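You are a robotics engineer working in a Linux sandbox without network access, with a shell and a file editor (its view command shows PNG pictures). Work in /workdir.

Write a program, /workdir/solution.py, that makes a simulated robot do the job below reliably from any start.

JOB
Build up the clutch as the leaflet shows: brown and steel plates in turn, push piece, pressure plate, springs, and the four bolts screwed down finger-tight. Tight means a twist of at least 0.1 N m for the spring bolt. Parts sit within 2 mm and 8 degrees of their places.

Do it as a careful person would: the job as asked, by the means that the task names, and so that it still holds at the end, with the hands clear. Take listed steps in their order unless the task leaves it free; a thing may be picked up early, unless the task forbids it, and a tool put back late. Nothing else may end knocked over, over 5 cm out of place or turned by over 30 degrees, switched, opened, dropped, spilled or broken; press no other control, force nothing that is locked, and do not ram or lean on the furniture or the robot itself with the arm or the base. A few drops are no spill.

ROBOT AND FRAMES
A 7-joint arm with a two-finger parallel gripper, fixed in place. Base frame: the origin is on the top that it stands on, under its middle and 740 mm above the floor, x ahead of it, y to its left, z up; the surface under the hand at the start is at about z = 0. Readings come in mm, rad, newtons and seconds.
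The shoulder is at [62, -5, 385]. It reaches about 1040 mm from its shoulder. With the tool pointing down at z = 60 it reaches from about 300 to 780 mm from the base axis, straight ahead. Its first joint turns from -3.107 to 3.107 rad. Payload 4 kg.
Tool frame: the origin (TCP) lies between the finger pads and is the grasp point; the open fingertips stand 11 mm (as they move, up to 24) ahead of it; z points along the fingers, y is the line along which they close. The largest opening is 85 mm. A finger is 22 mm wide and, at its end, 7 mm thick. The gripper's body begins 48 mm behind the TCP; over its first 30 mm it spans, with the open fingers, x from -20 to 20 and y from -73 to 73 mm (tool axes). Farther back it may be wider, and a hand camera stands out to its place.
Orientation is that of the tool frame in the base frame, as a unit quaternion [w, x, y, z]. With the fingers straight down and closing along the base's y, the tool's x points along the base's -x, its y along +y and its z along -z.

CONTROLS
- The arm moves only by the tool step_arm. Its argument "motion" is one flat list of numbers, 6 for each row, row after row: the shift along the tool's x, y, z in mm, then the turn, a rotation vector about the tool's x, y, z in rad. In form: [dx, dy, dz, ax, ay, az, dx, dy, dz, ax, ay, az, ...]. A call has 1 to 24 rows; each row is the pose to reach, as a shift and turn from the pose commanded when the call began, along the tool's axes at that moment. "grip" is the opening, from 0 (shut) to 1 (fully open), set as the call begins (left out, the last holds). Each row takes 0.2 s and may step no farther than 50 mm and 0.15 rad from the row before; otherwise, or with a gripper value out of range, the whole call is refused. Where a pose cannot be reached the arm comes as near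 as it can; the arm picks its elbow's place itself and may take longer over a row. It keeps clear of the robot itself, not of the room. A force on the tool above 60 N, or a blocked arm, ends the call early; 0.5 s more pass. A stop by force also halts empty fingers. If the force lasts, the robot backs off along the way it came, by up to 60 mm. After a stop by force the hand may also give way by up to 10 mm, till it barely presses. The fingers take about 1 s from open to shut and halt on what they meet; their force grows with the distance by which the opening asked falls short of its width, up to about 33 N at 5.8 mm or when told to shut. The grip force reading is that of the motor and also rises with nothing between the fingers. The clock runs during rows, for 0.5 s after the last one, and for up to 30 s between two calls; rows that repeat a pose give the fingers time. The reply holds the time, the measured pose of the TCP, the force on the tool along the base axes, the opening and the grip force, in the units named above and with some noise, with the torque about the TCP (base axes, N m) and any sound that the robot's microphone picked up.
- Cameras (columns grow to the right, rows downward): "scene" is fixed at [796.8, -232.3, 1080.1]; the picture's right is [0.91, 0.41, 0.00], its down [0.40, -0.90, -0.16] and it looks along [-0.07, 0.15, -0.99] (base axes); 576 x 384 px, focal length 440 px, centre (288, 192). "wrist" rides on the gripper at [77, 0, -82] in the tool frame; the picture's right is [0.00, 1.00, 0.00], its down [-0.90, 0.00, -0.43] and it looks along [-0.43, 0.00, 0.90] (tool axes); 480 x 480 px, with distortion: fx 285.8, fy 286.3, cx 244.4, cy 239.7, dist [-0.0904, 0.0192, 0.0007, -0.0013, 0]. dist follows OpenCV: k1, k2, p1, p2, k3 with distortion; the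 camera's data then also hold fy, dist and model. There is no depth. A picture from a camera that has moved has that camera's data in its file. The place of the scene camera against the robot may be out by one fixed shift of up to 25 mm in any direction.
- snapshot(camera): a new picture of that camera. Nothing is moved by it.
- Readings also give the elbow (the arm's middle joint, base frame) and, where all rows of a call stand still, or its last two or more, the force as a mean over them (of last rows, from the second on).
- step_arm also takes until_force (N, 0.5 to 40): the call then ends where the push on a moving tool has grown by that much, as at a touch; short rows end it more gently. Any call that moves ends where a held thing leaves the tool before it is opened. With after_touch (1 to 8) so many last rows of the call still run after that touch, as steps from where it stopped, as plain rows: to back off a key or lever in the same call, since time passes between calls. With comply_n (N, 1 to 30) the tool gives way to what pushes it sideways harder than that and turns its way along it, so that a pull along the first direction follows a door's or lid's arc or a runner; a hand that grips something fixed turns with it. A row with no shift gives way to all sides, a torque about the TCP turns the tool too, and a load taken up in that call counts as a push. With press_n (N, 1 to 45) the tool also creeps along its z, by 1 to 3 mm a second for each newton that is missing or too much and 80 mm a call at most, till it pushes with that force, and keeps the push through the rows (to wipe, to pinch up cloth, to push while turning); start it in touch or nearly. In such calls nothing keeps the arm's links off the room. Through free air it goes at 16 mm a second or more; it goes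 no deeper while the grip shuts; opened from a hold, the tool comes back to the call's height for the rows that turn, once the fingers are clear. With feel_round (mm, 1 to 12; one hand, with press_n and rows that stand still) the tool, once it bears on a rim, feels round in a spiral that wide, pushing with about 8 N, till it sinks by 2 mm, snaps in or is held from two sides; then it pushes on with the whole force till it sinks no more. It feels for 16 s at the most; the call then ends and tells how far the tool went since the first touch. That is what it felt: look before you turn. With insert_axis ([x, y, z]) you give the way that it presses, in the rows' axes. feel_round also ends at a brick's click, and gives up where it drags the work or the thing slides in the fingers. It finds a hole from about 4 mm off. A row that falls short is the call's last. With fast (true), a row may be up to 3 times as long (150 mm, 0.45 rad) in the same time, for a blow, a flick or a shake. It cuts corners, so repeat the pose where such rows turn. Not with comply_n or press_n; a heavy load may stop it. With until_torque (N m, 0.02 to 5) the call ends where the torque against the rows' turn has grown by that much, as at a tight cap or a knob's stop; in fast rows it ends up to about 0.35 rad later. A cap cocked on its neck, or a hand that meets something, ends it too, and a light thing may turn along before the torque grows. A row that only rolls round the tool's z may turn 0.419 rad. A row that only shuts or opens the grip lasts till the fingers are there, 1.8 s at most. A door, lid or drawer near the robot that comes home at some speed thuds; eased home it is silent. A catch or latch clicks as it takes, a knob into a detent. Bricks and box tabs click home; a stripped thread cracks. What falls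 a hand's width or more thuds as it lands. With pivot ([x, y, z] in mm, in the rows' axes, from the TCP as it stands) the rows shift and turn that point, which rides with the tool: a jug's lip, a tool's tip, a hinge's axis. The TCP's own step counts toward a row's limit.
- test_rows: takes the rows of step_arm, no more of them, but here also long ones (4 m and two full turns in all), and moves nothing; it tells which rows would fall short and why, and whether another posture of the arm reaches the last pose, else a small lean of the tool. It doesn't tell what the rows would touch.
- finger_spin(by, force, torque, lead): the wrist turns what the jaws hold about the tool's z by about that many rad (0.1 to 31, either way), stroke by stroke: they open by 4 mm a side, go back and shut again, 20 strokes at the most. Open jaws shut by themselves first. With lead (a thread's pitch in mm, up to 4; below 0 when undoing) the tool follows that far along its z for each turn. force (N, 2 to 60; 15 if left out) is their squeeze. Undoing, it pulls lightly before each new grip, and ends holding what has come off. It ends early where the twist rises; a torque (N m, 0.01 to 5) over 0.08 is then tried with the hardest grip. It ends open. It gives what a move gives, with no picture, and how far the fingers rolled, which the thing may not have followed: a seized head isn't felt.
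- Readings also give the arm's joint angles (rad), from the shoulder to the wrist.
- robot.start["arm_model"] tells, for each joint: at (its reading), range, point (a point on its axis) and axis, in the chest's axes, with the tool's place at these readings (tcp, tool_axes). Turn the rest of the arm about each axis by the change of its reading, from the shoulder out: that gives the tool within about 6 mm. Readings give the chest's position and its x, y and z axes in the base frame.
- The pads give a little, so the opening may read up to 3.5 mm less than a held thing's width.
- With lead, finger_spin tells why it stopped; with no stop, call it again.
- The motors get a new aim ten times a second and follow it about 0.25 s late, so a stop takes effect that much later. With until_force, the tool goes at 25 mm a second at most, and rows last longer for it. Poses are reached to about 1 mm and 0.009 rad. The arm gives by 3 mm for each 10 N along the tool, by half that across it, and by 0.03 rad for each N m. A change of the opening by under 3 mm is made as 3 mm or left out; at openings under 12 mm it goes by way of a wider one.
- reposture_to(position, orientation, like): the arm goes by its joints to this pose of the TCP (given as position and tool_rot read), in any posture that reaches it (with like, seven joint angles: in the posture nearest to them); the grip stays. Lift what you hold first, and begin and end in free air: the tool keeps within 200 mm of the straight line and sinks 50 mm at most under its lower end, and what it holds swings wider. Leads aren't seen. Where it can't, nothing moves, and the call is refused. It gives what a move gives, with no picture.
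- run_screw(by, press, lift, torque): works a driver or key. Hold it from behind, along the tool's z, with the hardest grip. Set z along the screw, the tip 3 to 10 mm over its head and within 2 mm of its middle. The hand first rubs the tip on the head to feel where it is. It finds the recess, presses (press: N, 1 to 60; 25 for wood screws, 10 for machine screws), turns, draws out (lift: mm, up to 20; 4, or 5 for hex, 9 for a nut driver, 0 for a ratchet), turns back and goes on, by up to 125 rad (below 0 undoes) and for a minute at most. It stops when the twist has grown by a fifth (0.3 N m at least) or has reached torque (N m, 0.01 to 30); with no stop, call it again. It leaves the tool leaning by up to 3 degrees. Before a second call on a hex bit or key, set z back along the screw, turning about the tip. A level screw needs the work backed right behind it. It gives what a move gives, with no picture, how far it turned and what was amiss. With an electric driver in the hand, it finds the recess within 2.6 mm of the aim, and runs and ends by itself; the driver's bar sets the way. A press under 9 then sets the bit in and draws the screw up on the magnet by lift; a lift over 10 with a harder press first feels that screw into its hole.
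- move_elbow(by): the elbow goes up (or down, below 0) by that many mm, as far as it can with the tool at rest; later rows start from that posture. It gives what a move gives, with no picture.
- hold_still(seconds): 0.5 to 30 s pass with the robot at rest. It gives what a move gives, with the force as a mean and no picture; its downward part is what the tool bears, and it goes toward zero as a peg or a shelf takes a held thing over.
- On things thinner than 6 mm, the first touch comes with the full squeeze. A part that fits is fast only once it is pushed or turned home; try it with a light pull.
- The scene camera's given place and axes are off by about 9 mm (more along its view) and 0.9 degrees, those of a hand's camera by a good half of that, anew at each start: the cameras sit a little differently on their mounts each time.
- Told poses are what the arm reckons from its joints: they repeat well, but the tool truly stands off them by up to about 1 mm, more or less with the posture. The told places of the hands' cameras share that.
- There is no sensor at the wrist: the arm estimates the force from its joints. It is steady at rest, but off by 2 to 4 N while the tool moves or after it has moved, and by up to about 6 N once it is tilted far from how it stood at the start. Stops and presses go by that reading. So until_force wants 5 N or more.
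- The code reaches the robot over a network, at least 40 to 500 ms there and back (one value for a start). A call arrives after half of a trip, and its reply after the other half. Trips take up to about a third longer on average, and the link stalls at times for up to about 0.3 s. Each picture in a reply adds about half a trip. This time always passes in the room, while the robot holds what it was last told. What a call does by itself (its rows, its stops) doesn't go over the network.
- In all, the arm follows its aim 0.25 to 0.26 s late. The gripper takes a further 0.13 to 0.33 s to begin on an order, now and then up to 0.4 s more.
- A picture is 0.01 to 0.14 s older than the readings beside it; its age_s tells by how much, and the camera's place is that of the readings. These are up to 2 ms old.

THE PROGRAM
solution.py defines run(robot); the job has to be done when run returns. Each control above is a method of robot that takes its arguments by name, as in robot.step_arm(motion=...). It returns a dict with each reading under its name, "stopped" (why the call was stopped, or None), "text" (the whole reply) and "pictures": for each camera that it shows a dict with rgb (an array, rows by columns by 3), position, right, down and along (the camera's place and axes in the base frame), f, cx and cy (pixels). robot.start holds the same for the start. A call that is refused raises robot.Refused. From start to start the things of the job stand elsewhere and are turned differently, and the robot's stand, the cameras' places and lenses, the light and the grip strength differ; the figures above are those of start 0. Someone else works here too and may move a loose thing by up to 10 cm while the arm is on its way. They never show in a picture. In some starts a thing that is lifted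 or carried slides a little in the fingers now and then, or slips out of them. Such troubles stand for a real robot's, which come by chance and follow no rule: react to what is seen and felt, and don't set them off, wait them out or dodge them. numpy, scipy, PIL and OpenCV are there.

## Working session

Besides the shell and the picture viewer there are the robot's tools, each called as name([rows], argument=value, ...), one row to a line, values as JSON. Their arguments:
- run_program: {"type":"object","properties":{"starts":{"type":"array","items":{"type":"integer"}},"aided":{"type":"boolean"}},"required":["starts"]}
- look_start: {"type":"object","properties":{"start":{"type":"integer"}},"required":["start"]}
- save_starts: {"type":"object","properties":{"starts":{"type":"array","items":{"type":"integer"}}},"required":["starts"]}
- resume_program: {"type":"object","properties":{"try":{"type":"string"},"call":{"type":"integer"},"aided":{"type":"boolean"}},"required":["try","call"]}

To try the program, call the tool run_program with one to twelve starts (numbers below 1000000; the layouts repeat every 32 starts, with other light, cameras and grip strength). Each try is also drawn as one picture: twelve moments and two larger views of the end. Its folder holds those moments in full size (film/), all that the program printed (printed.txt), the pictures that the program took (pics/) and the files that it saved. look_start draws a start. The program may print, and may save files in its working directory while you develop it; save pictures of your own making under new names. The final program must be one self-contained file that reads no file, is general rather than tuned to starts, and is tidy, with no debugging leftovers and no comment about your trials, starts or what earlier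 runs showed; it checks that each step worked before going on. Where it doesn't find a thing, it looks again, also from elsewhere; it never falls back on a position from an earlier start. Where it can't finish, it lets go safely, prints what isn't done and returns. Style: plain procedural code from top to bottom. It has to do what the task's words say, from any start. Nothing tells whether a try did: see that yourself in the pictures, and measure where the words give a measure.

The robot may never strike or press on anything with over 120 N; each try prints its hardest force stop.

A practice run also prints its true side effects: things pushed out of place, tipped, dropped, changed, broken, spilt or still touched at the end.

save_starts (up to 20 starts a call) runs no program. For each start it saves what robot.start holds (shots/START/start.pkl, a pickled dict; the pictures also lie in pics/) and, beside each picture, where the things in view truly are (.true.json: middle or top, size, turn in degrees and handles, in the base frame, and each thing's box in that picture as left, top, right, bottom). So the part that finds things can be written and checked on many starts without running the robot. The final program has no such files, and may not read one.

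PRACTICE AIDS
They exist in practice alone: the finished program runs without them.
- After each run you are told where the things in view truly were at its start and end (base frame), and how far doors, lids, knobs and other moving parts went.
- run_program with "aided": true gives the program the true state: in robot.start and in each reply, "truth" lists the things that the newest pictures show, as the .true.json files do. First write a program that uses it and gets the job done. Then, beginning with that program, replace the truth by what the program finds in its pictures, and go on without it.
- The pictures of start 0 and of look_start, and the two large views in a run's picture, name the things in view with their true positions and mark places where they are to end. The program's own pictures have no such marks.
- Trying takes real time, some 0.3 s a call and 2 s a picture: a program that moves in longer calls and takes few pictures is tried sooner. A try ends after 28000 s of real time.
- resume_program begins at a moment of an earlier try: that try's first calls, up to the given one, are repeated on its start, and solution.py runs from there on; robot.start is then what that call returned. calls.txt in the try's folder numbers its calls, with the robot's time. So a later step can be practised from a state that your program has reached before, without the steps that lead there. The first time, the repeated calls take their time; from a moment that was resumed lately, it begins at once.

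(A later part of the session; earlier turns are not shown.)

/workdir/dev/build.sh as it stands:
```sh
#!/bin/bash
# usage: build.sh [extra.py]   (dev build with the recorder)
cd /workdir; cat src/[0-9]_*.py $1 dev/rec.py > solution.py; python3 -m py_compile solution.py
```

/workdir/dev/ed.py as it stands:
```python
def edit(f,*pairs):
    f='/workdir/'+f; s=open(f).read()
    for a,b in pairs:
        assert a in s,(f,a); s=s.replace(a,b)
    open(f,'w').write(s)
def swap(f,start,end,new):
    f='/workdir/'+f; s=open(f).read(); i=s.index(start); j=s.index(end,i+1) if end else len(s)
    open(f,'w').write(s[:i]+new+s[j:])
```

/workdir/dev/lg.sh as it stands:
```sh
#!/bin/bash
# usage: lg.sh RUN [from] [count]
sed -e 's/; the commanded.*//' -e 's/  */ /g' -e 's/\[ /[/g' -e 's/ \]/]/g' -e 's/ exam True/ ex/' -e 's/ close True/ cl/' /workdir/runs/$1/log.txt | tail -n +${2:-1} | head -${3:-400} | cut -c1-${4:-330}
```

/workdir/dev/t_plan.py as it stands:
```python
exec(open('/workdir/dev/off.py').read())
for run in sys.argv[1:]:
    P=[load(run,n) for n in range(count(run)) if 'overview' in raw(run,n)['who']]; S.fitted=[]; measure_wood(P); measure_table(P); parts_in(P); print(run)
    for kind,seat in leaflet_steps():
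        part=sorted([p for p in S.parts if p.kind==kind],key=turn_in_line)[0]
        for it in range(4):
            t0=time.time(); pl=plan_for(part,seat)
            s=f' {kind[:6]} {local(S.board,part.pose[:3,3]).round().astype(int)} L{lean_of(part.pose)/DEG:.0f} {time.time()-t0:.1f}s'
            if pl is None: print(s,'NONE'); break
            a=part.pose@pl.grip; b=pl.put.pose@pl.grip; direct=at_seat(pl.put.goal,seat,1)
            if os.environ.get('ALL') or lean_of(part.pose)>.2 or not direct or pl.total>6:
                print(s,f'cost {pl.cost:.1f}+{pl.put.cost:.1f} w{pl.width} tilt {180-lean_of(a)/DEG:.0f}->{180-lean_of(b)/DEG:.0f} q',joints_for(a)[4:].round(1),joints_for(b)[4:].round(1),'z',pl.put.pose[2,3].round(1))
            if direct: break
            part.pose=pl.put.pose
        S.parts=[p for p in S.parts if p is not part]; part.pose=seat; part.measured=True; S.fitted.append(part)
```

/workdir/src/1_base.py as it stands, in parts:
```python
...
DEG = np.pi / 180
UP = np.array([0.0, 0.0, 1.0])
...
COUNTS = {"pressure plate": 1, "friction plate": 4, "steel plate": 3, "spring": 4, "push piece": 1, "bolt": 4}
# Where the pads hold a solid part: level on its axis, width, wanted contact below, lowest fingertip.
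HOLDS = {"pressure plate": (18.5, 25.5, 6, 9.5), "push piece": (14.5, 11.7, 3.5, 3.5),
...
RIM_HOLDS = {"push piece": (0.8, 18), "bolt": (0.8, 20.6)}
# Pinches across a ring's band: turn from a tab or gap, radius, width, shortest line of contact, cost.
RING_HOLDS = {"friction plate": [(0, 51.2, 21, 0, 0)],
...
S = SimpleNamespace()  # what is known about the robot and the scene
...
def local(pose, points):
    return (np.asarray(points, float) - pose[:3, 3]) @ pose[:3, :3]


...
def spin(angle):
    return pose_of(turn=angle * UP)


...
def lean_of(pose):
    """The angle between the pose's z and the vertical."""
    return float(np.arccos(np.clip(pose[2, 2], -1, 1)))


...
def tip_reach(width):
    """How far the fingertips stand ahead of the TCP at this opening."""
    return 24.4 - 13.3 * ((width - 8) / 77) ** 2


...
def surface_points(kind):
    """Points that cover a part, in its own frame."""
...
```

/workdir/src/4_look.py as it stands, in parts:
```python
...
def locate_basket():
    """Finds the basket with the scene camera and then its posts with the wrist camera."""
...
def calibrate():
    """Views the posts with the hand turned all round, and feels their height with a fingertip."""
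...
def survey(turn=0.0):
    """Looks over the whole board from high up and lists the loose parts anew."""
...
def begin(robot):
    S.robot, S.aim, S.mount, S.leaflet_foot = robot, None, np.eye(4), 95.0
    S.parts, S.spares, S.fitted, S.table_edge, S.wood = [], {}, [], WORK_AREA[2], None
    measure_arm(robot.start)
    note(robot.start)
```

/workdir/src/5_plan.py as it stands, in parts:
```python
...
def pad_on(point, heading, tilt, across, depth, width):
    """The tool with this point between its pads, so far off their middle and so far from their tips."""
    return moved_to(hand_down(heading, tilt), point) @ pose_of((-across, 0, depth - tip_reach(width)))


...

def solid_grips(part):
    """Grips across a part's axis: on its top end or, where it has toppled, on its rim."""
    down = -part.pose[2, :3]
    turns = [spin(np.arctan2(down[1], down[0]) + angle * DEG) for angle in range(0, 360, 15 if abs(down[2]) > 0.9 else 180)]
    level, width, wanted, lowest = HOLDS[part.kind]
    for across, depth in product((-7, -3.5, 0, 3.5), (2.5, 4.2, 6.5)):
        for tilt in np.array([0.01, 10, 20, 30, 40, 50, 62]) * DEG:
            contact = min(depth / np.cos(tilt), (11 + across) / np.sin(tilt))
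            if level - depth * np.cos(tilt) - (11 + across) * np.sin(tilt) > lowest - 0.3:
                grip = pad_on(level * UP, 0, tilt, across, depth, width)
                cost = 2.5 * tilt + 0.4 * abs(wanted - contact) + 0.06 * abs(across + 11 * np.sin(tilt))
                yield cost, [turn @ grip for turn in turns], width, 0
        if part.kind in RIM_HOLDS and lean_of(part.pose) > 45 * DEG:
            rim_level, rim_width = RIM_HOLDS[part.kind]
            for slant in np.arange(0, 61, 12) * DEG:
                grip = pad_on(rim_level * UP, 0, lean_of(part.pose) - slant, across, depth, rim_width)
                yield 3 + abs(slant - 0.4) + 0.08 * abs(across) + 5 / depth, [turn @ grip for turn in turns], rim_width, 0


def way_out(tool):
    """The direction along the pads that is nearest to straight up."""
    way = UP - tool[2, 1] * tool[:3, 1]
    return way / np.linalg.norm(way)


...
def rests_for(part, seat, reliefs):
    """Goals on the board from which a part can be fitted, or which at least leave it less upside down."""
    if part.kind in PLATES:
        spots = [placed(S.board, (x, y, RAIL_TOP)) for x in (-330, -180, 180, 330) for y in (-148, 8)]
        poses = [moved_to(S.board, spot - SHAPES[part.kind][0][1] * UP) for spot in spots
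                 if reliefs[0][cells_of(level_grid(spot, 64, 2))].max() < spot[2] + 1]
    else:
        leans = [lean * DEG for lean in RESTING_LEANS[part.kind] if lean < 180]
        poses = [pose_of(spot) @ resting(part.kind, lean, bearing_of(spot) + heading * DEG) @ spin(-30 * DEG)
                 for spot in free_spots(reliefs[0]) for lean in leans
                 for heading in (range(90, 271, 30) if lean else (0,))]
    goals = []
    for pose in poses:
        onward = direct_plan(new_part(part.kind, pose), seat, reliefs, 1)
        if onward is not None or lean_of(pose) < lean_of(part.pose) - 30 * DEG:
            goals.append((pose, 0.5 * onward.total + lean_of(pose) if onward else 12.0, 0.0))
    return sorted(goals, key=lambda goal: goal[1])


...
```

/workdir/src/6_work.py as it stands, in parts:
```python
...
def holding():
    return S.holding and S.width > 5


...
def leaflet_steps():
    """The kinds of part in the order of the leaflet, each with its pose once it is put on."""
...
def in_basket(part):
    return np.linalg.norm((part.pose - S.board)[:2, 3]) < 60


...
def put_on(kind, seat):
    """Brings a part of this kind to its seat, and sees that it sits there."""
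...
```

View /workdir/v/a.png

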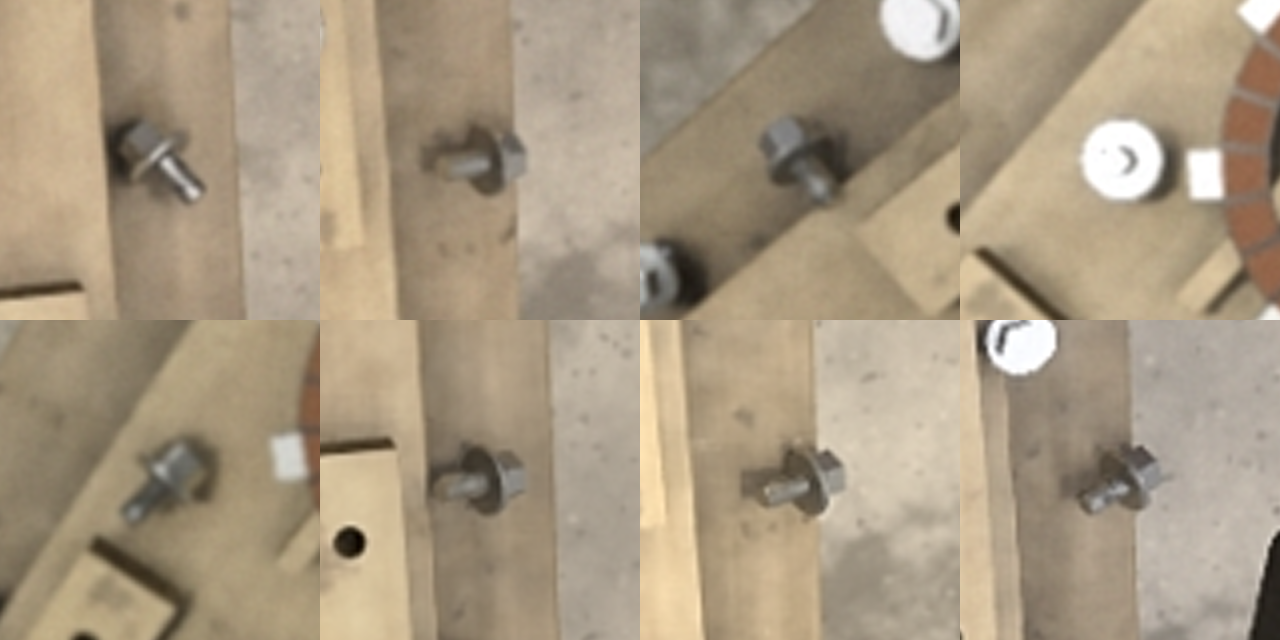

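```bash
cd /workdir; python3 - <<'EOF'
exec(open('/workdir/dev/ed.py').read())
swap('src/1_base.py','# Where the pads hold a solid','# Pinches across','''# Where the pads hold the top end of a solid part: level on its axis, width, wanted length of contact.
HOLDS = {"pressure plate": (18.5, 25.5, 6), "push piece": (14.5, 11.7, 3.5), "spring": (7, 19.5, 4.5), "bolt": (7, 13, 4)}
# Where else they can hold a toppled one, by its rim or its stem: level, width, cost.
SIDE_HOLDS = {"push piece": [(0.8, 18, 3), (-10, 7, 4)], "bolt": [(0.8, 20.6, 3), (-9, 6, 4)]}
''')
swap('src/5_plan.py','def solid_grips','def way_out','''def fouls(kind, grip, width):
    """Whether the fingers would meet a wider portion of the part before they shut to this width."""
    x, y, z = local(grip, surface_points(kind)).T
    return ((abs(x) < 12) & (abs(y) > width / 2 + 1.2) & (z < tip_reach(width) + 1)).any()


def solid_grips(part):
    """Grips across a part's axis: on its top end or, where it has toppled, on its rim or stem."""
    down, lean, grips = -part.pose[2, :3], lean_of(part.pose), []
    turns = [spin(np.arctan2(down[1], down[0]) + angle * DEG) for angle in range(0, 360, 15 if abs(down[2]) > 0.9 else 180)]
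    for across, depth in product((-7, -3.5, 0, 3.5, 7), (2.5, 4.2, 6.5)):
        level, width, wanted = HOLDS[part.kind]
        for tilt in np.array([0.01, 10, 20, 30, 40, 50, 62]) * DEG:
            contact = min(depth / np.cos(tilt), (11 + across) / np.sin(tilt))
            cost = 2.5 * tilt + 0.4 * abs(wanted - contact) + 0.06 * abs(across + 11 * np.sin(tilt))
            grips.append((cost, pad_on(level * UP, 0, tilt, across, depth, width), width))
        for (level, width, cost), slant in product(SIDE_HOLDS.get(part.kind, ()), np.arange(-24, 61, 12) * DEG):
            if lean > 45 * DEG:
                cost += abs(slant - 0.4) + 0.08 * abs(across) + 5 / depth
                grips.append((cost, pad_on(level * UP, 0, lean - slant, across, depth, width), width))
    return [(cost, [turn @ grip for turn in turns], width, 0) for cost, grip, width in grips if not fouls(part.kind, grip, width)]


''')
edit('src/6_work.py',("S.holding and S.width > 5","S.holding and S.width > 2.5"))
EOF
export OMP_NUM_THREADS=1; (python3 dev/t_plan.py 014_start2 015_start15 015_start22 015_start25 015_start9 > /tmp/a.txt 2>&1 & python3 dev/t_plan.py 014_start16 015_start5 015_start7 015_start28 015_start30 015_start27 > /tmp/b.txt 2>&1; wait); cat /tmp/a.txt /tmp/b.txt | grep -v -e steel -e fricti
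```

```text
014_start2
 bolt [ -71 -258   11] L115 3.6s cost 5.0+4.9 w20.6 tilt 36->16 q [-0.6  1.1 -0.7] [ 0.3  1.  -1.9] z 21.2
 bolt [  52 -144   21] L63 0.1s cost 3.8+0.6 w13 tilt 53->10 q [-0.8  1.5 -0.9] [-0.   0.6  0.1] z 105.9
 bolt [ 115 -245   12] L115 3.4s NONE
015_start15
 bolt [ -85 -262   11] L115 3.6s cost 5.0+5.2 w20.6 tilt 36->16 q [-0.5  1.2 -0.6] [ 0.3  1.  -1.9] z 21.0
 bolt [  52 -144   21] L63 0.5s cost 5.8+0.6 w20.6 tilt 48->15 q [-0.8  1.4 -0.9] [-0.   0.5  0.1] z 105.7
015_start22
 bolt [  17 -263   10] L115 3.6s cost 5.8+5.3 w20.6 tilt 24->28 q [-0.3  1.4 -0.8] [ 0.5  1.1 -2.1] z 21.1
 bolt [  52 -144   21] L63 0.1s cost 3.8+0.6 w13 tilt 53->10 q [-0.8  1.5 -0.9] [-0.   0.7  0.1] z 105.8
015_start25
015_start9
014_start16
 bolt [  90 -241   12] L110 3.2s cost 7.0+5.3 w20.6 tilt 12->35 q [ 0.1  1.2 -2.7] [0.  1.6 0. ] z 21.0
 bolt [  62 -106   21] L63 0.1s cost 5.2+1.5 w20.6 tilt 0->63 q [-0.   0.5  0. ] [0.7 1.8 0.6] z 105.7
 bolt [-127 -206   27] L180 3.3s cost 4.5+12.8 w20.6 tilt 24->41 q [-0.6  0.5  1.3] [0.2 1.4 0.2] z 22.8
 bolt [148 -76  23] L115 3.4s cost 7.6+7.2 w20.6 tilt 0->52 q [ 0.   0.3 -2.6] [ 0.5  1.6 -2.6] z 21.0
 bolt [  62 -106   21] L63 0.3s cost 4.9+1.8 w20.6 tilt 0->63 q [-0.   0.5  1.1] [-0.7  1.7 -0.5] z 105.7
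015_start5
 bolt [-113 -212   21] L115 3.2s cost 6.0+3.9 w20.6 tilt 12->40 q [-0.2  1.2  2.4] [0.7 1.1 0.7] z 21.0
 bolt [-138  -64   21] L63 0.1s cost 3.1+0.5 w13 tilt 53->10 q [-0.8  1.3  2.5] [0.  0.8 0.1] z 105.7
015_start7
 bolt [  68 -245   12] L115 3.5s cost 5.1+5.3 w20.6 tilt 12->40 q [-0.2  1.2  2. ] [0.9 0.9 0.3] z 21.3
 bolt [-182  -64   21] L63 0.4s cost 5.6+1.1 w20.6 tilt 36->27 q [-0.8  0.8 -0.4] [ 0.7  0.8 -2. ] z 106.0
015_start28
 bolt [  91 -223   27] L12 0.2s cost 0.3+0.3 w13 tilt 12->0 q [0.2 0.9 1. ] [0.  0.6 1.3] z 105.5
015_start30
015_start27
```

```bash
cd /workdir; python3 - <<'EOF'
exec(open('/workdir/dev/ed.py').read())
edit('src/5_plan.py',('''        if onward is not None or lean_of(pose) < lean_of(part.pose) - 30 * DEG:
            goals.append((pose, 0.5 * onward.total + lean_of(pose) if onward else 12.0, 0.0))
''','''        goals.append((pose, 0.5 * onward.total + lean_of(pose) if onward else 12.0, 0.0))
'''),('''"""Goals on the board from which a part can be fitted, or which at least leave it less upside down."""''',
'''"""Goals in the clear on the board, first those from which the part can be fitted in one go."""'''))
EOF
cat > dev/x_bolts.py <<'EOF'
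def run(robot):
    begin(robot); locate_basket(); calibrate(); survey()
    global turn_in_line
    old=turn_in_line
    turn_in_line=lambda p:(not in_basket(p),-round(lean_of(p.pose),1),)+old(p)
    n=max(1,sum(p.kind=='bolt' and lean_of(p.pose)>.1 for p in S.parts))
    for kind,seat in leaflet_steps()[-4:][:n]:
        put_on(kind,seat)
EOF
export OMP_NUM_THREADS=1; python3 dev/t_plan.py 014_start2 | grep bolt; dev/build.sh dev/x_bolts.py
```

```text
 bolt [ -71 -258   11] L115 3.6s cost 4.8+5.2 w20.6 tilt 24->28 q [-0.5  0.9 -0.8] [ 0.5  1.1 -2.1] z 21.2
 bolt [  52 -144   21] L63 0.1s cost 3.8+0.6 w13 tilt 53->10 q [-0.8  1.5 -0.9] [-0.   0.6  0.1] z 105.9
 bolt [ 115 -245   12] L115 3.3s cost 6.3+12.6 w6 tilt 0->0 q [-0.   1.2  0.8] [0.  0.9 1.6] z 23.0
 bolt [  52 -144   23] L115 3.5s cost 5.1+5.2 w20.6 tilt 24->28 q [ 0.5  1.1 -2. ] [-0.8  0.6 -0.4] z 21.2
 bolt [-182  -64   21] L63 0.4s cost 5.6+1.1 w20.6 tilt 36->27 q [0.8 0.8 0.4] [-0.7  0.7  1.9] z 105.9
```

run_program(starts=[2,16,5,7,15,22,25,28], aided=true)

```text
start 2: the program ran to its end; ended at 659 s after 190 calls; force stops 0; side effects: none; picture: runs/020_start2/film.png
truly, at the start (base frame, mm): friction plate middle [470.0, -38.0, 24.0], turned 0.0 degrees; steel clutch plate middle [830.0, -38.0, 23.0], turned 7.0 degrees; friction plate middle [320.0, -38.0, 24.0], turned 14.0 degrees; steel clutch plate middle [980.0, -38.0, 23.0], turned 21.0 degrees; friction plate middle [470.0, 118.0, 24.0], turned 28.0 degrees; steel clutch plate middle [980.0, 118.0, 23.0], turned 35.0 degrees; friction plate middle [320.0, 118.0, 24.0], turned 42.0 degrees; brass push piece middle [577.0, -2.0, 30.0], turned -175.0 degrees; pressure plate middle [830.0, 118.0, 34.0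], turned 0.0 degrees; clutch spring middle [585.0, -58.0, 25.0], turned 135.0 degrees; clutch spring middle [625.0, -42.0, 25.0], turned 50.0 degrees; clutch spring middle [675.0, -42.0, 25.0], turned 100.0 degrees; clutch spring middle [721.0, -64.0, 25.0], turned 63.0 degrees; spring bolt middle [579.0, -147.0, 11.0], turned 173.0 degrees; spring bolt middle [764.0, -137.0, 11.0], turned 161.0 degrees; spring bolt middle [629.0, -94.0, 27.0], turned 3.0 degrees
truly, at the end (base frame, mm): friction plate middle [470.0, -38.0, 24.0], turned 0.0 degrees; steel clutch plate middle [830.0, -38.0, 23.0], turned 7.0 degrees; friction plate middle [320.0, -38.0, 24.0], turned 14.0 degrees; steel clutch plate middle [980.0, -38.0, 23.0], turned 21.0 degrees; friction plate middle [470.0, 118.0, 24.0], turned 28.0 degrees; steel clutch plate middle [980.0, 118.0, 23.0], turned 35.0 degrees; friction plate middle [320.0, 118.0, 24.0], turned 42.0 degrees; brass push piece middle [577.0, -2.0, 30.0], turned -175.0 degrees; pressure plate middle [830.0, 118.0, 34.0], turned 0.0 degrees; clutch spring middle [585.0, -58.0, 25.0], turned 135.0 degrees; clutch spring middle [625.0, -42.0, 25.0], turned 50.0 degrees; clutch spring middle [675.0, -42.0, 25.0], turned 100.0 degrees; clutch spring middle [721.0, -64.0, 25.0], turned 63.0 degrees; spring bolt middle [668.0, 128.0, 97.0], turned -144.0 degrees; spring bolt middle [632.0, 92.0, 97.0], turned 119.0 degrees; spring bolt middle [629.0, -94.0, 27.0], turned 3.0 degrees

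start 16: the program ran to its end; ended at 1810 s after 888 calls; force stops 2, the hardest at 74 N; side effects: none; picture: runs/020_start16/film.png
truly, at the start (base frame, mm): friction plate middle [755.0, -65.0, 24.0], turned 135.0 degrees; steel clutch plate middle [501.0, 190.0, 23.0], turned 142.0 degrees; friction plate middle [861.0, -171.0, 24.0], turned 149.0 degrees; steel clutch plate middle [395.0, 296.0, 23.0], turned 156.0 degrees; friction plate middle [645.0, -175.0, 24.0], turned 163.0 degrees; steel clutch plate middle [284.0, 185.0, 23.0], turned 170.0 degrees; friction plate middle [751.0, -281.0, 24.0], turned 177.0 degrees; brass push piece middle [637.0, -13.0, 30.0], turned 113.0 degrees; pressure plate middle [390.0, 79.0, 34.0], turned 135.0 degrees; clutch spring middle [684.0, 12.0, 25.0], turned 135.0 degrees; clutch spring middle [648.0, 47.0, 25.0], turned -175.0 degrees; clutch spring middle [581.0, 131.0, 25.0], turned -50.0 degrees; clutch spring middle [538.0, 87.0, 25.0], turned 72.0 degrees; spring bolt middle [760.0, 14.0, 25.0], turned -138.0 degrees; spring bolt middle [593.0, 235.0, 13.0], turned 8.0 degrees; spring bolt middle [672.0, 161.0, 13.0], turned -68.0 degrees
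truly, at the end (base frame, mm): friction plate middle [755.0, -65.0, 24.0], turned 135.0 degrees; steel clutch plate middle [501.0, 190.0, 23.0], turned 142.0 degrees; friction plate middle [861.0, -171.0, 24.0], turned 149.0 degrees; steel clutch plate middle [394.0, 296.0, 23.0], turned 156.0 degrees; friction plate middle [645.0, -175.0, 24.0], turned 163.0 degrees; steel clutch plate middle [284.0, 185.0, 23.0], turned 170.0 degrees; friction plate middle [751.0, -281.0, 24.0], turned 177.0 degrees; brass push piece middle [664.0, -3.0, 21.0], turned 114.0 degrees; pressure plate middle [390.0, 79.0, 34.0], turned 135.0 degrees; clutch spring middle [690.0, 15.0, 25.0], turned 143.0 degrees; clutch spring middle [648.0, 48.0, 25.0], turned -175.0 degrees; clutch spring middle [580.0, 131.0, 25.0], turned -50.0 degrees; clutch spring middle [538.0, 87.0, 25.0], turned 72.0 degrees; spring bolt middle [543.0, -44.0, 97.0], turned 170.0 degrees; spring bolt middle [653.0, -79.0, 20.0], turned -62.0 degrees; spring bolt middle [678.0, -92.0, 23.0], turned 128.0 degrees

start 5: the program ran to its end; ended at 1471 s after 732 calls; force stops 0; side effects: none; picture: runs/020_start5/film.png
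truly, at the start (base frame, mm): friction plate middle [685.0, -135.0, 24.0], turned 135.0 degrees; steel clutch plate middle [430.0, 119.0, 23.0], turned 142.0 degrees; friction plate middle [791.0, -242.0, 24.0], turned 149.0 degrees; steel clutch plate middle [324.0, 225.0, 23.0], turned 156.0 degrees; friction plate middle [574.0, -246.0, 24.0], turned 163.0 degrees; steel clutch plate middle [214.0, 115.0, 23.0], turned 170.0 degrees; friction plate middle [680.0, -352.0, 24.0], turned 177.0 degrees; brass push piece middle [530.0, -35.0, 31.0], turned 135.0 degrees; pressure plate middle [320.0, 9.0, 34.0], turned 135.0 degrees; clutch spring middle [613.0, -58.0, 25.0], turned 135.0 degrees; clutch spring middle [564.0, 7.0, 25.0], turned 9.0 degrees; clutch spring middle [530.0, 39.0, 25.0], turned 43.0 degrees; clutch spring middle [357.0, -67.0, 25.0], turned -51.0 degrees; spring bolt middle [646.0, 33.0, 13.0], turned 100.0 degrees; spring bolt middle [592.0, 96.0, 13.0], turned 89.0 degrees; spring bolt middle [537.0, 154.0, 13.0], turned -134.0 degrees
truly, at the end (base frame, mm): friction plate middle [684.0, -135.0, 24.0], turned 135.0 degrees; steel clutch plate middle [430.0, 119.0, 23.0], turned 142.0 degrees; friction plate middle [790.0, -241.0, 24.0], turned 149.0 degrees; steel clutch plate middle [323.0, 225.0, 23.0], turned 156.0 degrees; friction plate middle [574.0, -246.0, 24.0], turned 163.0 degrees; steel clutch plate middle [213.0, 115.0, 23.0], turned 170.0 degrees; friction plate middle [680.0, -352.0, 24.0], turned 177.0 degrees; brass push piece middle [530.0, -35.0, 31.0], turned 135.0 degrees; pressure plate middle [319.0, 9.0, 34.0], turned 135.0 degrees; clutch spring middle [613.0, -58.0, 25.0], turned 135.0 degrees; clutch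 spring middle [564.0, 7.0, 25.0], turned 9.0 degrees; clutch spring middle [529.0, 39.0, 25.0], turned 43.0 degrees; clutch spring middle [357.0, -67.0, 25.0], turned -51.0 degrees; spring bolt middle [573.0, -126.0, 25.0], turned -158.0 degrees; spring bolt middle [563.0, -76.0, 25.0], turned 51.0 degrees; spring bolt middle [537.0, 154.0, 13.0], turned -134.0 degrees

start 7: the program ran to its end; ended at 396 s after 132 calls; force stops 0; side effects: none; picture: runs/020_start7/film.png
truly, at the start (base frame, mm): friction plate middle [470.0, -38.0, 24.0], turned 0.0 degrees; steel clutch plate middle [830.0, -38.0, 23.0], turned 7.0 degrees; friction plate middle [320.0, -38.0, 24.0], turned 14.0 degrees; steel clutch plate middle [980.0, -38.0, 23.0], turned 21.0 degrees; friction plate middle [470.0, 118.0, 24.0], turned 28.0 degrees; steel clutch plate middle [980.0, 118.0, 23.0], turned 35.0 degrees; friction plate middle [320.0, 118.0, 24.0], turned 42.0 degrees; brass push piece middle [650.0, 0.0, 31.0], turned 0.0 degrees; pressure plate middle [830.0, 118.0, 34.0], turned 0.0 degrees; clutch spring middle [642.0, -60.0, 25.0], turned -77.0 degrees; clutch spring middle [743.0, 2.0, 25.0], turned 164.0 degrees; clutch spring middle [693.0, -64.0, 25.0], turned 66.0 degrees; clutch spring middle [749.0, 115.0, 25.0], turned 82.0 degrees; spring bolt middle [719.0, -134.0, 11.0], turned 144.0 degrees; spring bolt middle [556.0, -138.0, 13.0], turned -126.0 degrees; spring bolt middle [653.0, -134.0, 13.0], turned -167.0 degrees
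truly, at the end (base frame, mm): friction plate middle [470.0, -38.0, 24.0], turned 0.0 degrees; steel clutch plate middle [830.0, -38.0, 23.0], turned 7.0 degrees; friction plate middle [320.0, -38.0, 24.0], turned 14.0 degrees; steel clutch plate middle [980.0, -38.0, 23.0], turned 21.0 degrees; friction plate middle [470.0, 118.0, 24.0], turned 28.0 degrees; steel clutch plate middle [980.0, 118.0, 23.0], turned 35.0 degrees; friction plate middle [320.0, 118.0, 24.0], turned 42.0 degrees; brass push piece middle [650.0, 0.0, 31.0], turned 0.0 degrees; pressure plate middle [830.0, 118.0, 34.0], turned 0.0 degrees; clutch spring middle [642.0, -60.0, 25.0], turned -77.0 degrees; clutch spring middle [743.0, 2.0, 25.0], turned 164.0 degrees; clutch spring middle [693.0, -64.0, 25.0], turned 66.0 degrees; clutch spring middle [749.0, 115.0, 25.0], turned 82.0 degrees; spring bolt middle [668.0, 128.0, 97.0], turned -108.0 degrees; spring bolt middle [556.0, -138.0, 13.0], turned -126.0 degrees; spring bolt middle [653.0, -134.0, 13.0], turned -167.0 degrees

start 15: the program ran to its end; ended at 398 s after 113 calls; force stops 0; side effects: none; picture: runs/020_start15/film.png
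truly, at the start (base frame, mm): friction plate middle [470.0, -38.0, 24.0], turned 0.0 degrees; steel clutch plate middle [830.0, -38.0, 23.0], turned 7.0 degrees; friction plate middle [320.0, -38.0, 24.0], turned 14.0 degrees; steel clutch plate middle [980.0, -38.0, 23.0], turned 21.0 degrees; friction plate middle [470.0, 118.0, 24.0], turned 28.0 degrees; steel clutch plate middle [980.0, 118.0, 23.0], turned 35.0 degrees; friction plate middle [320.0, 118.0, 24.0], turned 42.0 degrees; brass push piece middle [594.0, 8.0, 30.0], turned 16.0 degrees; pressure plate middle [830.0, 118.0, 34.0], turned 0.0 degrees; clutch spring middle [575.0, -42.0, 25.0], turned 0.0 degrees; clutch spring middle [625.0, -42.0, 25.0], turned 50.0 degrees; clutch spring middle [675.0, -42.0, 25.0], turned 100.0 degrees; clutch spring middle [741.0, -57.0, 25.0], turned 105.0 degrees; spring bolt middle [650.0, -135.0, 13.0], turned 58.0 degrees; spring bolt middle [444.0, -137.0, 13.0], turned 145.0 degrees; spring bolt middle [565.0, -151.0, 11.0], turned -142.0 degrees
truly, at the end (base frame, mm): friction plate middle [470.0, -38.0, 24.0], turned 0.0 degrees; steel clutch plate middle [830.0, -38.0, 23.0], turned 7.0 degrees; friction plate middle [320.0, -38.0, 24.0], turned 14.0 degrees; steel clutch plate middle [980.0, -38.0, 23.0], turned 21.0 degrees; friction plate middle [470.0, 118.0, 24.0], turned 28.0 degrees; steel clutch plate middle [980.0, 118.0, 23.0], turned 35.0 degrees; friction plate middle [320.0, 118.0, 24.0], turned 42.0 degrees; brass push piece middle [594.0, 8.0, 30.0], turned 16.0 degrees; pressure plate middle [830.0, 118.0, 34.0], turned 0.0 degrees; clutch spring middle [575.0, -42.0, 25.0], turned 0.0 degrees; clutch spring middle [625.0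, -42.0, 25.0], turned 50.0 degrees; clutch spring middle [675.0, -42.0, 25.0], turned 100.0 degrees; clutch spring middle [741.0, -57.0, 25.0], turned 105.0 degrees; spring bolt middle [650.0, -135.0, 13.0], turned 58.0 degrees; spring bolt middle [444.0, -137.0, 13.0], turned 145.0 degrees; spring bolt middle [668.0, 128.0, 97.0], turned 165.0 degrees

start 22: the program ran to its end; ended at 387 s after 134 calls; force stops 0; side effects: none; picture: runs/020_start22/film.png
truly, at the start (base frame, mm): friction plate middle [470.0, -38.0, 24.0], turned 0.0 degrees; steel clutch plate middle [830.0, -38.0, 23.0], turned 7.0 degrees; friction plate middle [320.0, -38.0, 24.0], turned 14.0 degrees; steel clutch plate middle [980.0, -38.0, 23.0], turned 21.0 degrees; friction plate middle [470.0, 118.0, 24.0], turned 28.0 degrees; steel clutch plate middle [980.0, 118.0, 23.0], turned 35.0 degrees; friction plate middle [320.0, 118.0, 24.0], turned 42.0 degrees; brass push piece middle [650.0, 0.0, 31.0], turned 0.0 degrees; pressure plate middle [830.0, 118.0, 34.0], turned 0.0 degrees; clutch spring middle [558.0, -65.0, 25.0], turned 144.0 degrees; clutch spring middle [724.0, -20.0, 25.0], turned 127.0 degrees; clutch spring middle [610.0, -44.0, 25.0], turned -20.0 degrees; clutch spring middle [751.0, 65.0, 25.0], turned 118.0 degrees; spring bolt middle [593.0, -139.0, 13.0], turned -136.0 degrees; spring bolt middle [441.0, -140.0, 13.0], turned 134.0 degrees; spring bolt middle [666.0, -152.0, 11.0], turned -133.0 degrees
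truly, at the end (base frame, mm): friction plate middle [470.0, -38.0, 24.0], turned 0.0 degrees; steel clutch plate middle [830.0, -38.0, 23.0], turned 7.0 degrees; friction plate middle [320.0, -38.0, 24.0], turned 14.0 degrees; steel clutch plate middle [980.0, -38.0, 23.0], turned 21.0 degrees; friction plate middle [470.0, 118.0, 24.0], turned 28.0 degrees; steel clutch plate middle [980.0, 118.0, 23.0], turned 35.0 degrees; friction plate middle [320.0, 118.0, 24.0], turned 42.0 degrees; brass push piece middle [650.0, 0.0, 31.0], turned 0.0 degrees; pressure plate middle [830.0, 118.0, 34.0], turned 0.0 degrees; clutch spring middle [558.0, -65.0, 25.0], turned 144.0 degrees; clutch spring middle [724.0, -20.0, 25.0], turned 127.0 degrees; clutch spring middle [610.0, -44.0, 25.0], turned -20.0 degrees; clutch spring middle [751.0, 65.0, 25.0], turned 118.0 degrees; spring bolt middle [593.0, -139.0, 13.0], turned -136.0 degrees; spring bolt middle [441.0, -140.0, 13.0], turned 134.0 degrees; spring bolt middle [668.0, 128.0, 97.0], turned 139.0 degrees

start 25: the program ran to its end; ended at 349 s after 84 calls; force stops 0; side effects: none; picture: runs/020_start25/film.png
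truly, at the start (base frame, mm): friction plate middle [470.0, -38.0, 24.0], turned 0.0 degrees; steel clutch plate middle [830.0, -38.0, 23.0], turned 7.0 degrees; friction plate middle [320.0, -38.0, 24.0], turned 14.0 degrees; steel clutch plate middle [980.0, -38.0, 23.0], turned 21.0 degrees; friction plate middle [470.0, 118.0, 24.0], turned 28.0 degrees; steel clutch plate middle [980.0, 118.0, 23.0], turned 35.0 degrees; friction plate middle [320.0, 118.0, 24.0], turned 42.0 degrees; brass push piece middle [600.0, -3.0, 30.0], turned 141.0 degrees; pressure plate middle [830.0, 118.0, 34.0], turned 0.0 degrees; clutch spring middle [555.0, -31.0, 25.0], turned 86.0 degrees; clutch spring middle [732.0, 4.0, 25.0], turned -91.0 degrees; clutch spring middle [675.0, -42.0, 25.0], turned 100.0 degrees; clutch spring middle [725.0, -42.0, 25.0], turned 150.0 degrees; spring bolt middle [459.0, -132.0, 13.0], turned 26.0 degrees; spring bolt middle [631.0, -114.0, 26.0], turned -107.0 degrees; spring bolt middle [554.0, -133.0, 13.0], turned -144.0 degrees
truly, at the end (base frame, mm): friction plate middle [470.0, -38.0, 24.0], turned 0.0 degrees; steel clutch plate middle [830.0, -38.0, 23.0], turned 7.0 degrees; friction plate middle [320.0, -38.0, 24.0], turned 14.0 degrees; steel clutch plate middle [980.0, -38.0, 23.0], turned 21.0 degrees; friction plate middle [470.0, 118.0, 24.0], turned 28.0 degrees; steel clutch plate middle [980.0, 118.0, 23.0], turned 35.0 degrees; friction plate middle [320.0, 118.0, 24.0], turned 42.0 degrees; brass push piece middle [600.0, -3.0, 30.0], turned 141.0 degrees; pressure plate middle [830.0, 118.0, 34.0], turned 0.0 degrees; clutch spring middle [555.0, -31.0, 25.0], turned 86.0 degrees; clutch spring middle [732.0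, 4.0, 25.0], turned -91.0 degrees; clutch spring middle [675.0, -42.0, 25.0], turned 100.0 degrees; clutch spring middle [725.0, -42.0, 25.0], turned 150.0 degrees; spring bolt middle [459.0, -132.0, 13.0], turned 26.0 degrees; spring bolt middle [668.0, 128.0, 97.0], turned -102.0 degrees; spring bolt middle [554.0, -133.0, 13.0], turned -144.0 degrees

start 28: the program ran to its end; ended at 314 s after 81 calls; force stops 0; side effects: none; picture: runs/020_start28/film.png
truly, at the start (base frame, mm): friction plate middle [755.0, -65.0, 24.0], turned 135.0 degrees; steel clutch plate middle [501.0, 190.0, 23.0], turned 142.0 degrees; friction plate middle [861.0, -171.0, 24.0], turned 149.0 degrees; steel clutch plate middle [394.0, 296.0, 23.0], turned 156.0 degrees; friction plate middle [645.0, -175.0, 24.0], turned 163.0 degrees; steel clutch plate middle [284.0, 185.0, 23.0], turned 170.0 degrees; friction plate middle [751.0, -281.0, 24.0], turned 177.0 degrees; brass push piece middle [601.0, 36.0, 31.0], turned 135.0 degrees; pressure plate middle [390.0, 79.0, 34.0], turned 135.0 degrees; clutch spring middle [684.0, 12.0, 25.0], turned 135.0 degrees; clutch spring middle [552.0, 84.0, 25.0], turned -151.0 degrees; clutch spring middle [613.0, 83.0, 25.0], turned -125.0 degrees; clutch spring middle [670.0, 50.0, 25.0], turned -139.0 degrees; spring bolt middle [711.0, 60.0, 27.0], turned 135.0 degrees; spring bolt middle [617.0, 179.0, 25.0], turned 25.0 degrees; spring bolt middle [666.0, 147.0, 13.0], turned -27.0 degrees
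truly, at the end (base frame, mm): friction plate middle [755.0, -65.0, 24.0], turned 135.0 degrees; steel clutch plate middle [501.0, 190.0, 23.0], turned 142.0 degrees; friction plate middle [861.0, -171.0, 24.0], turned 149.0 degrees; steel clutch plate middle [394.0, 296.0, 23.0], turned 156.0 degrees; friction plate middle [645.0, -175.0, 24.0], turned 163.0 degrees; steel clutch plate middle [284.0, 185.0, 23.0], turned 170.0 degrees; friction plate middle [751.0, -281.0, 24.0], turned 177.0 degrees; brass push piece middle [601.0, 36.0, 31.0], turned 135.0 degrees; pressure plate middle [390.0, 79.0, 34.0], turned 135.0 degrees; clutch spring middle [684.0, 12.0, 25.0], turned 135.0 degrees; clutch spring middle [552.0, 84.0, 25.0], turned -151.0 degrees; clutch spring middle [613.0, 83.0, 25.0], turned -125.0 degrees; clutch spring middle [670.0, 50.0, 25.0], turned -139.0 degrees; spring bolt middle [711.0, 60.0, 27.0], turned 135.0 degrees; spring bolt middle [497.0, -42.0, 97.0], turned 0.0 degrees; spring bolt middle [666.0, 147.0, 13.0], turned -27.0 degrees
```

```bash
cd /workdir; for s in 2 7 15 22 25 28; do echo == $s; dev/lg.sh 020_start$s 4 40 190; done
```

```text
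== 2
[55 108s p24] ex bolt [-71.1 -258. 11.4] L115 y29 q0.61 |err [-0.6 0.3 1.1] L115 y-24
[55 108s p24] plan direct 6.4+1.6 w20.6/28.6 tilt 60->55 to [18. 18. 106.] L0
[65 128s p25] cl w 20.7 bolt [-71.2 -258.5 11.3] L115 y29 q0.65 |err [-0.7 -0.1 1.1] L115 y-24
[73 142s p25] lower True 1.9
[84 158s p28] ex bolt [17.9 17.5 106.2] L0 y-26 q0.58 |err [-1. -0.9 -0.] L0 y-3
[97 174s p29] cl w 12.7 bolt [17.6 17.5 106.2] L0 y-26 q0.73 |err [-1.2 -1. -0.] L0 y-3
[102 350s p29] SCREWED True bolt [18.1 19.6 101.] L0 y-26 q0.73 |err [-0.7 1.2 -5.2] L0 y-3 [666.9 128.7 159.1]
[110 362s p32] ex bolt [18. 18.2 98.9] L0 y-25 q0.59 |err [-0.8 -0.2 -0.3] L0 y-1
[110 362s p32] DONE 1 bolt
[118 371s p35] ex bolt [115.6 -245.9 10.7] L110 y-27 q0.60 |err [-0.7 -0.5 0.2] L115 y-8
[118 371s p35] plan rest 7.1+7.3 w6/14 tilt 24->19 to [-256. -70. 23.1] L115
[126 390s p36] cl w 6.5 bolt [116.1 -245.5 10.7] L110 y-27 q0.89 |err [-0.2 -0. 0.2] L115 y-8
[143 415s p39] ex bolt [-255.5 -71.2 23.3] L115 y-18 q0.65 |err [-1.1 -0.6 1.] L115 y-0
[143 415s p39] plan direct 5.5+3.2 w20.6/28.6 tilt 48->67 to [-18. -18. 106.] L0
[151 429s p40] cl w 20.7 bolt [-255. -70.5 23.2] L115 y-18 q0.63 |err [-0.6 0.1 0.9] L115 y-0
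[156 441s p40] lower True 1.6
[167 456s p43] ex bolt [-17.7 -18. 107.1] L0 y-1 q0.62 |err [-0.5 -0.4 0.8] L0 y-1
[177 470s p44] cl w 12.7 bolt [-18. -17.8 107.1] L0 y-1 q0.71 |err [-0.8 -0.2 0.8] L0 y-1
[182 647s p44] SCREWED True bolt [-17.9 -18.3 101.2] L0 y-1 q0.71 |err [-0.7 -0.7 -5.] L0 y-1 [631.5 91.6 158.8]
[190 659s p47] ex bolt [-17.9 -18.4 100.1] L0 y-0 q0.70 |err [-0.7 -0.8 0.9] L0 y1
[190 659s p47] DONE 2 bolt
[190 659s p47] cpu 29
== 7
[57 108s p24] ex bolt [69.1 -245.6 9.7] L113 y-26 q0.64 |err [-0.5 -0.4 -0.8] L115 y10
[57 108s p24] plan rest 5.2+5.0 w20.6/28.6 tilt 12->38 to [-254. -70. 21.2] L63
[65 126s p25] cl w 20.8 bolt [68.9 -245.6 9.7] L113 y-26 q0.41 |err [-0.7 -0.4 -0.8] L115 y10
[82 149s p28] ex bolt [-252. -69.9 21.5] L63 y21 q0.58 |err [0.5 -0.6 0.4] L62 y-22
[82 149s p28] plan direct 4.9+1.4 w20.6/28.6 tilt 12->51 to [18. 18. 106.] L0
[90 163s p29] cl w 20.5 bolt [-252.2 -69.6 21.5] L63 y21 q0.55 |err [0.3 -0.4 0.4] L62 y-22
[100 180s p29] lower True 1.1
[111 194s p32] ex bolt [18.3 17.9 107.] L0 y12 q0.72 |err [0.5 -0.7 0.7] L0 y-0
[119 207s p33] cl w 12.7 bolt [18.3 17.9 107.] L0 y12 q0.63 |err [0.6 -0.6 0.7] L0 y-0
[124 382s p33] SCREWED True bolt [18.7 18.6 100.3] L0 y12 q0.63 |err [1. 0.1 -6.] L0 y-0 [669.4 128.1 158.1]
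[132 396s p36] ex bolt [18.3 17.8 99.5] L0 y11 q0.73 |err [0.6 -0.8 0.2] L0 y-1
[132 396s p36] DONE 1 bolt
[132 396s p36] cpu 26
== 15
[55 120s p24] ex bolt [-84.4 -262.3 11.] L115 y-22 q0.71 |err [0.4 -0.4 0.5] L115 y-0
[55 120s p24] plan direct 6.9+1.7 w20.6/28.6 tilt 60->55 to [18. 18. 106.] L0
[68 146s p25] cl w 20.7 bolt [-84.7 -262.9 11.] L115 y-23 q0.82 |err [0.1 -0.9 0.5] L115 y-1
[76 162s p25] lower True 1.6
[87 181s p28] ex bolt [18.3 18.1 107.1] L0 y-16 q0.73 |err [0.4 -0.9 0.7] L0 y-0
[97 199s p29] cl w 12.9 bolt [18.4 18.3 107.1] L0 y-16 q0.71 |err [0.5 -0.7 0.7] L0 y-0
[105 387s p29] SCREWED True bolt [17.2 18.5 98.7] L0 y-16 q0.71 |err [-0.6 -0.5 -7.7] L0 y-0 [668.4 127.4 156.7]
[113 398s p32] ex bolt [18.3 18.1 99.3] L0 y-16 q0.77 |err [0.4 -0.9 -0.1] L0 y-1
[113 398s p32] DONE 1 bolt
[113 398s p32] cpu 20
== 22
[55 101s p24] ex bolt [16.5 -262.9 10.3] L115 y-13 q0.72 |err [0.1 0.1 0.1] L114 y0
[55 101s p24] plan rest 5.7+5.1 w20.6/28.6 tilt 12->40 to [-254. -70. 21.2] L63
[67 123s p25] cl w 20.4 bolt [16.9 -263.1 10.3] L115 y-12 q0.50 |err [0.5 -0.1 0.1] L114 y0
[82 144s p28] ex bolt [-254.5 -70.4 21.3] L63 y-28 q0.69 |err [0. 0.1 0.3] L62 y0
[82 144s p28] plan direct 5.1+1.4 w20.6/28.6 tilt 12->51 to [18. 18. 106.] L0
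[93 162s p29] cl w 20.4 bolt [-253.8 -70.7 21.3] L63 y-28 q0.60 |err [0.7 -0.2 0.3] L62 y0
[101 176s p29] lower True 1.1
[112 189s p32] ex bolt [17.8 17.8 105.7] L0 y17 q0.73 |err [-0. -1. -0.4] L0 y-2
[121 202s p33] cl w 13.3 bolt [17.4 18.1 105.7] L0 y17 q0.75 |err [-0.4 -0.7 -0.4] L0 y-2
[126 375s p33] SCREWED True bolt [18.1 17.8 100.6] L0 y17 q0.75 |err [0.3 -1. -5.5] L0 y-2 [667.6 127.4 159.2]
[134 387s p36] ex bolt [17.9 17.8 99.] L0 y16 q0.77 |err [0.1 -1. -0.1] L0 y-3
[134 387s p36] DONE 1 bolt
[134 387s p36] cpu 22
== 25
[53 119s p23] ex bolt [-19.6 -224.1 28.5] L4 y14 q0.70 |err [0. -0.4 0.2] L4 y1
[53 119s p23] plan direct 0.2+0.1 w13/21 tilt 4->0 to [18. 18. 106.] L0
[64 137s p24] cl w 14.8 bolt [-19.3 -223.7 28.6] L4 y14 q0.78 |err [0.3 0.1 0.2] L4 y1
[72 153s p24] lower True 0.7
[76 338s p24] SCREWED True bolt [18.1 17.8 99.9] L0 y19 q0.78 |err [37.6 241.4 71.6] L4 y6 [668.7 127.1 157.1]
[84 348s p27] ex bolt [17.9 17.8 99.3] L0 y18 q0.68 |err [0.3 -0.5 -0.] L0 y0
[84 348s p27] DONE 1 bolt
[84 348s p27] cpu 19
== 28
[51 100s p22] ex bolt [90.7 -222.7 26.5] L8 y4 q0.63 |err [-0.4 0.4 -0.9] L14 y-6
[51 100s p22] plan direct 0.3+0.3 w13/21 tilt 8->0 to [18. 18. 106.] L0
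[62 116s p23] cl w 13.2 bolt [90.8 -222.9 26.5] L8 y4 q0.74 |err [-0.3 0.6 -0.9] L14 y-6
[69 129s p23] lower True 0.6
[73 303s p23] SCREWED True bolt [18.4 18.3 99.7] L0 y-1 q0.74 |err [-213.6 -101.9 70.3] L0 y-1 [497.2 -42.6 157.3]
[81 314s p26] ex bolt [18.4 18.2 98.8] L0 y-15 q0.64 |err [0.5 0.2 -0.6] L0 y-0
[81 314s p26] DONE 1 bolt
[81 314s p26] cpu 21
```

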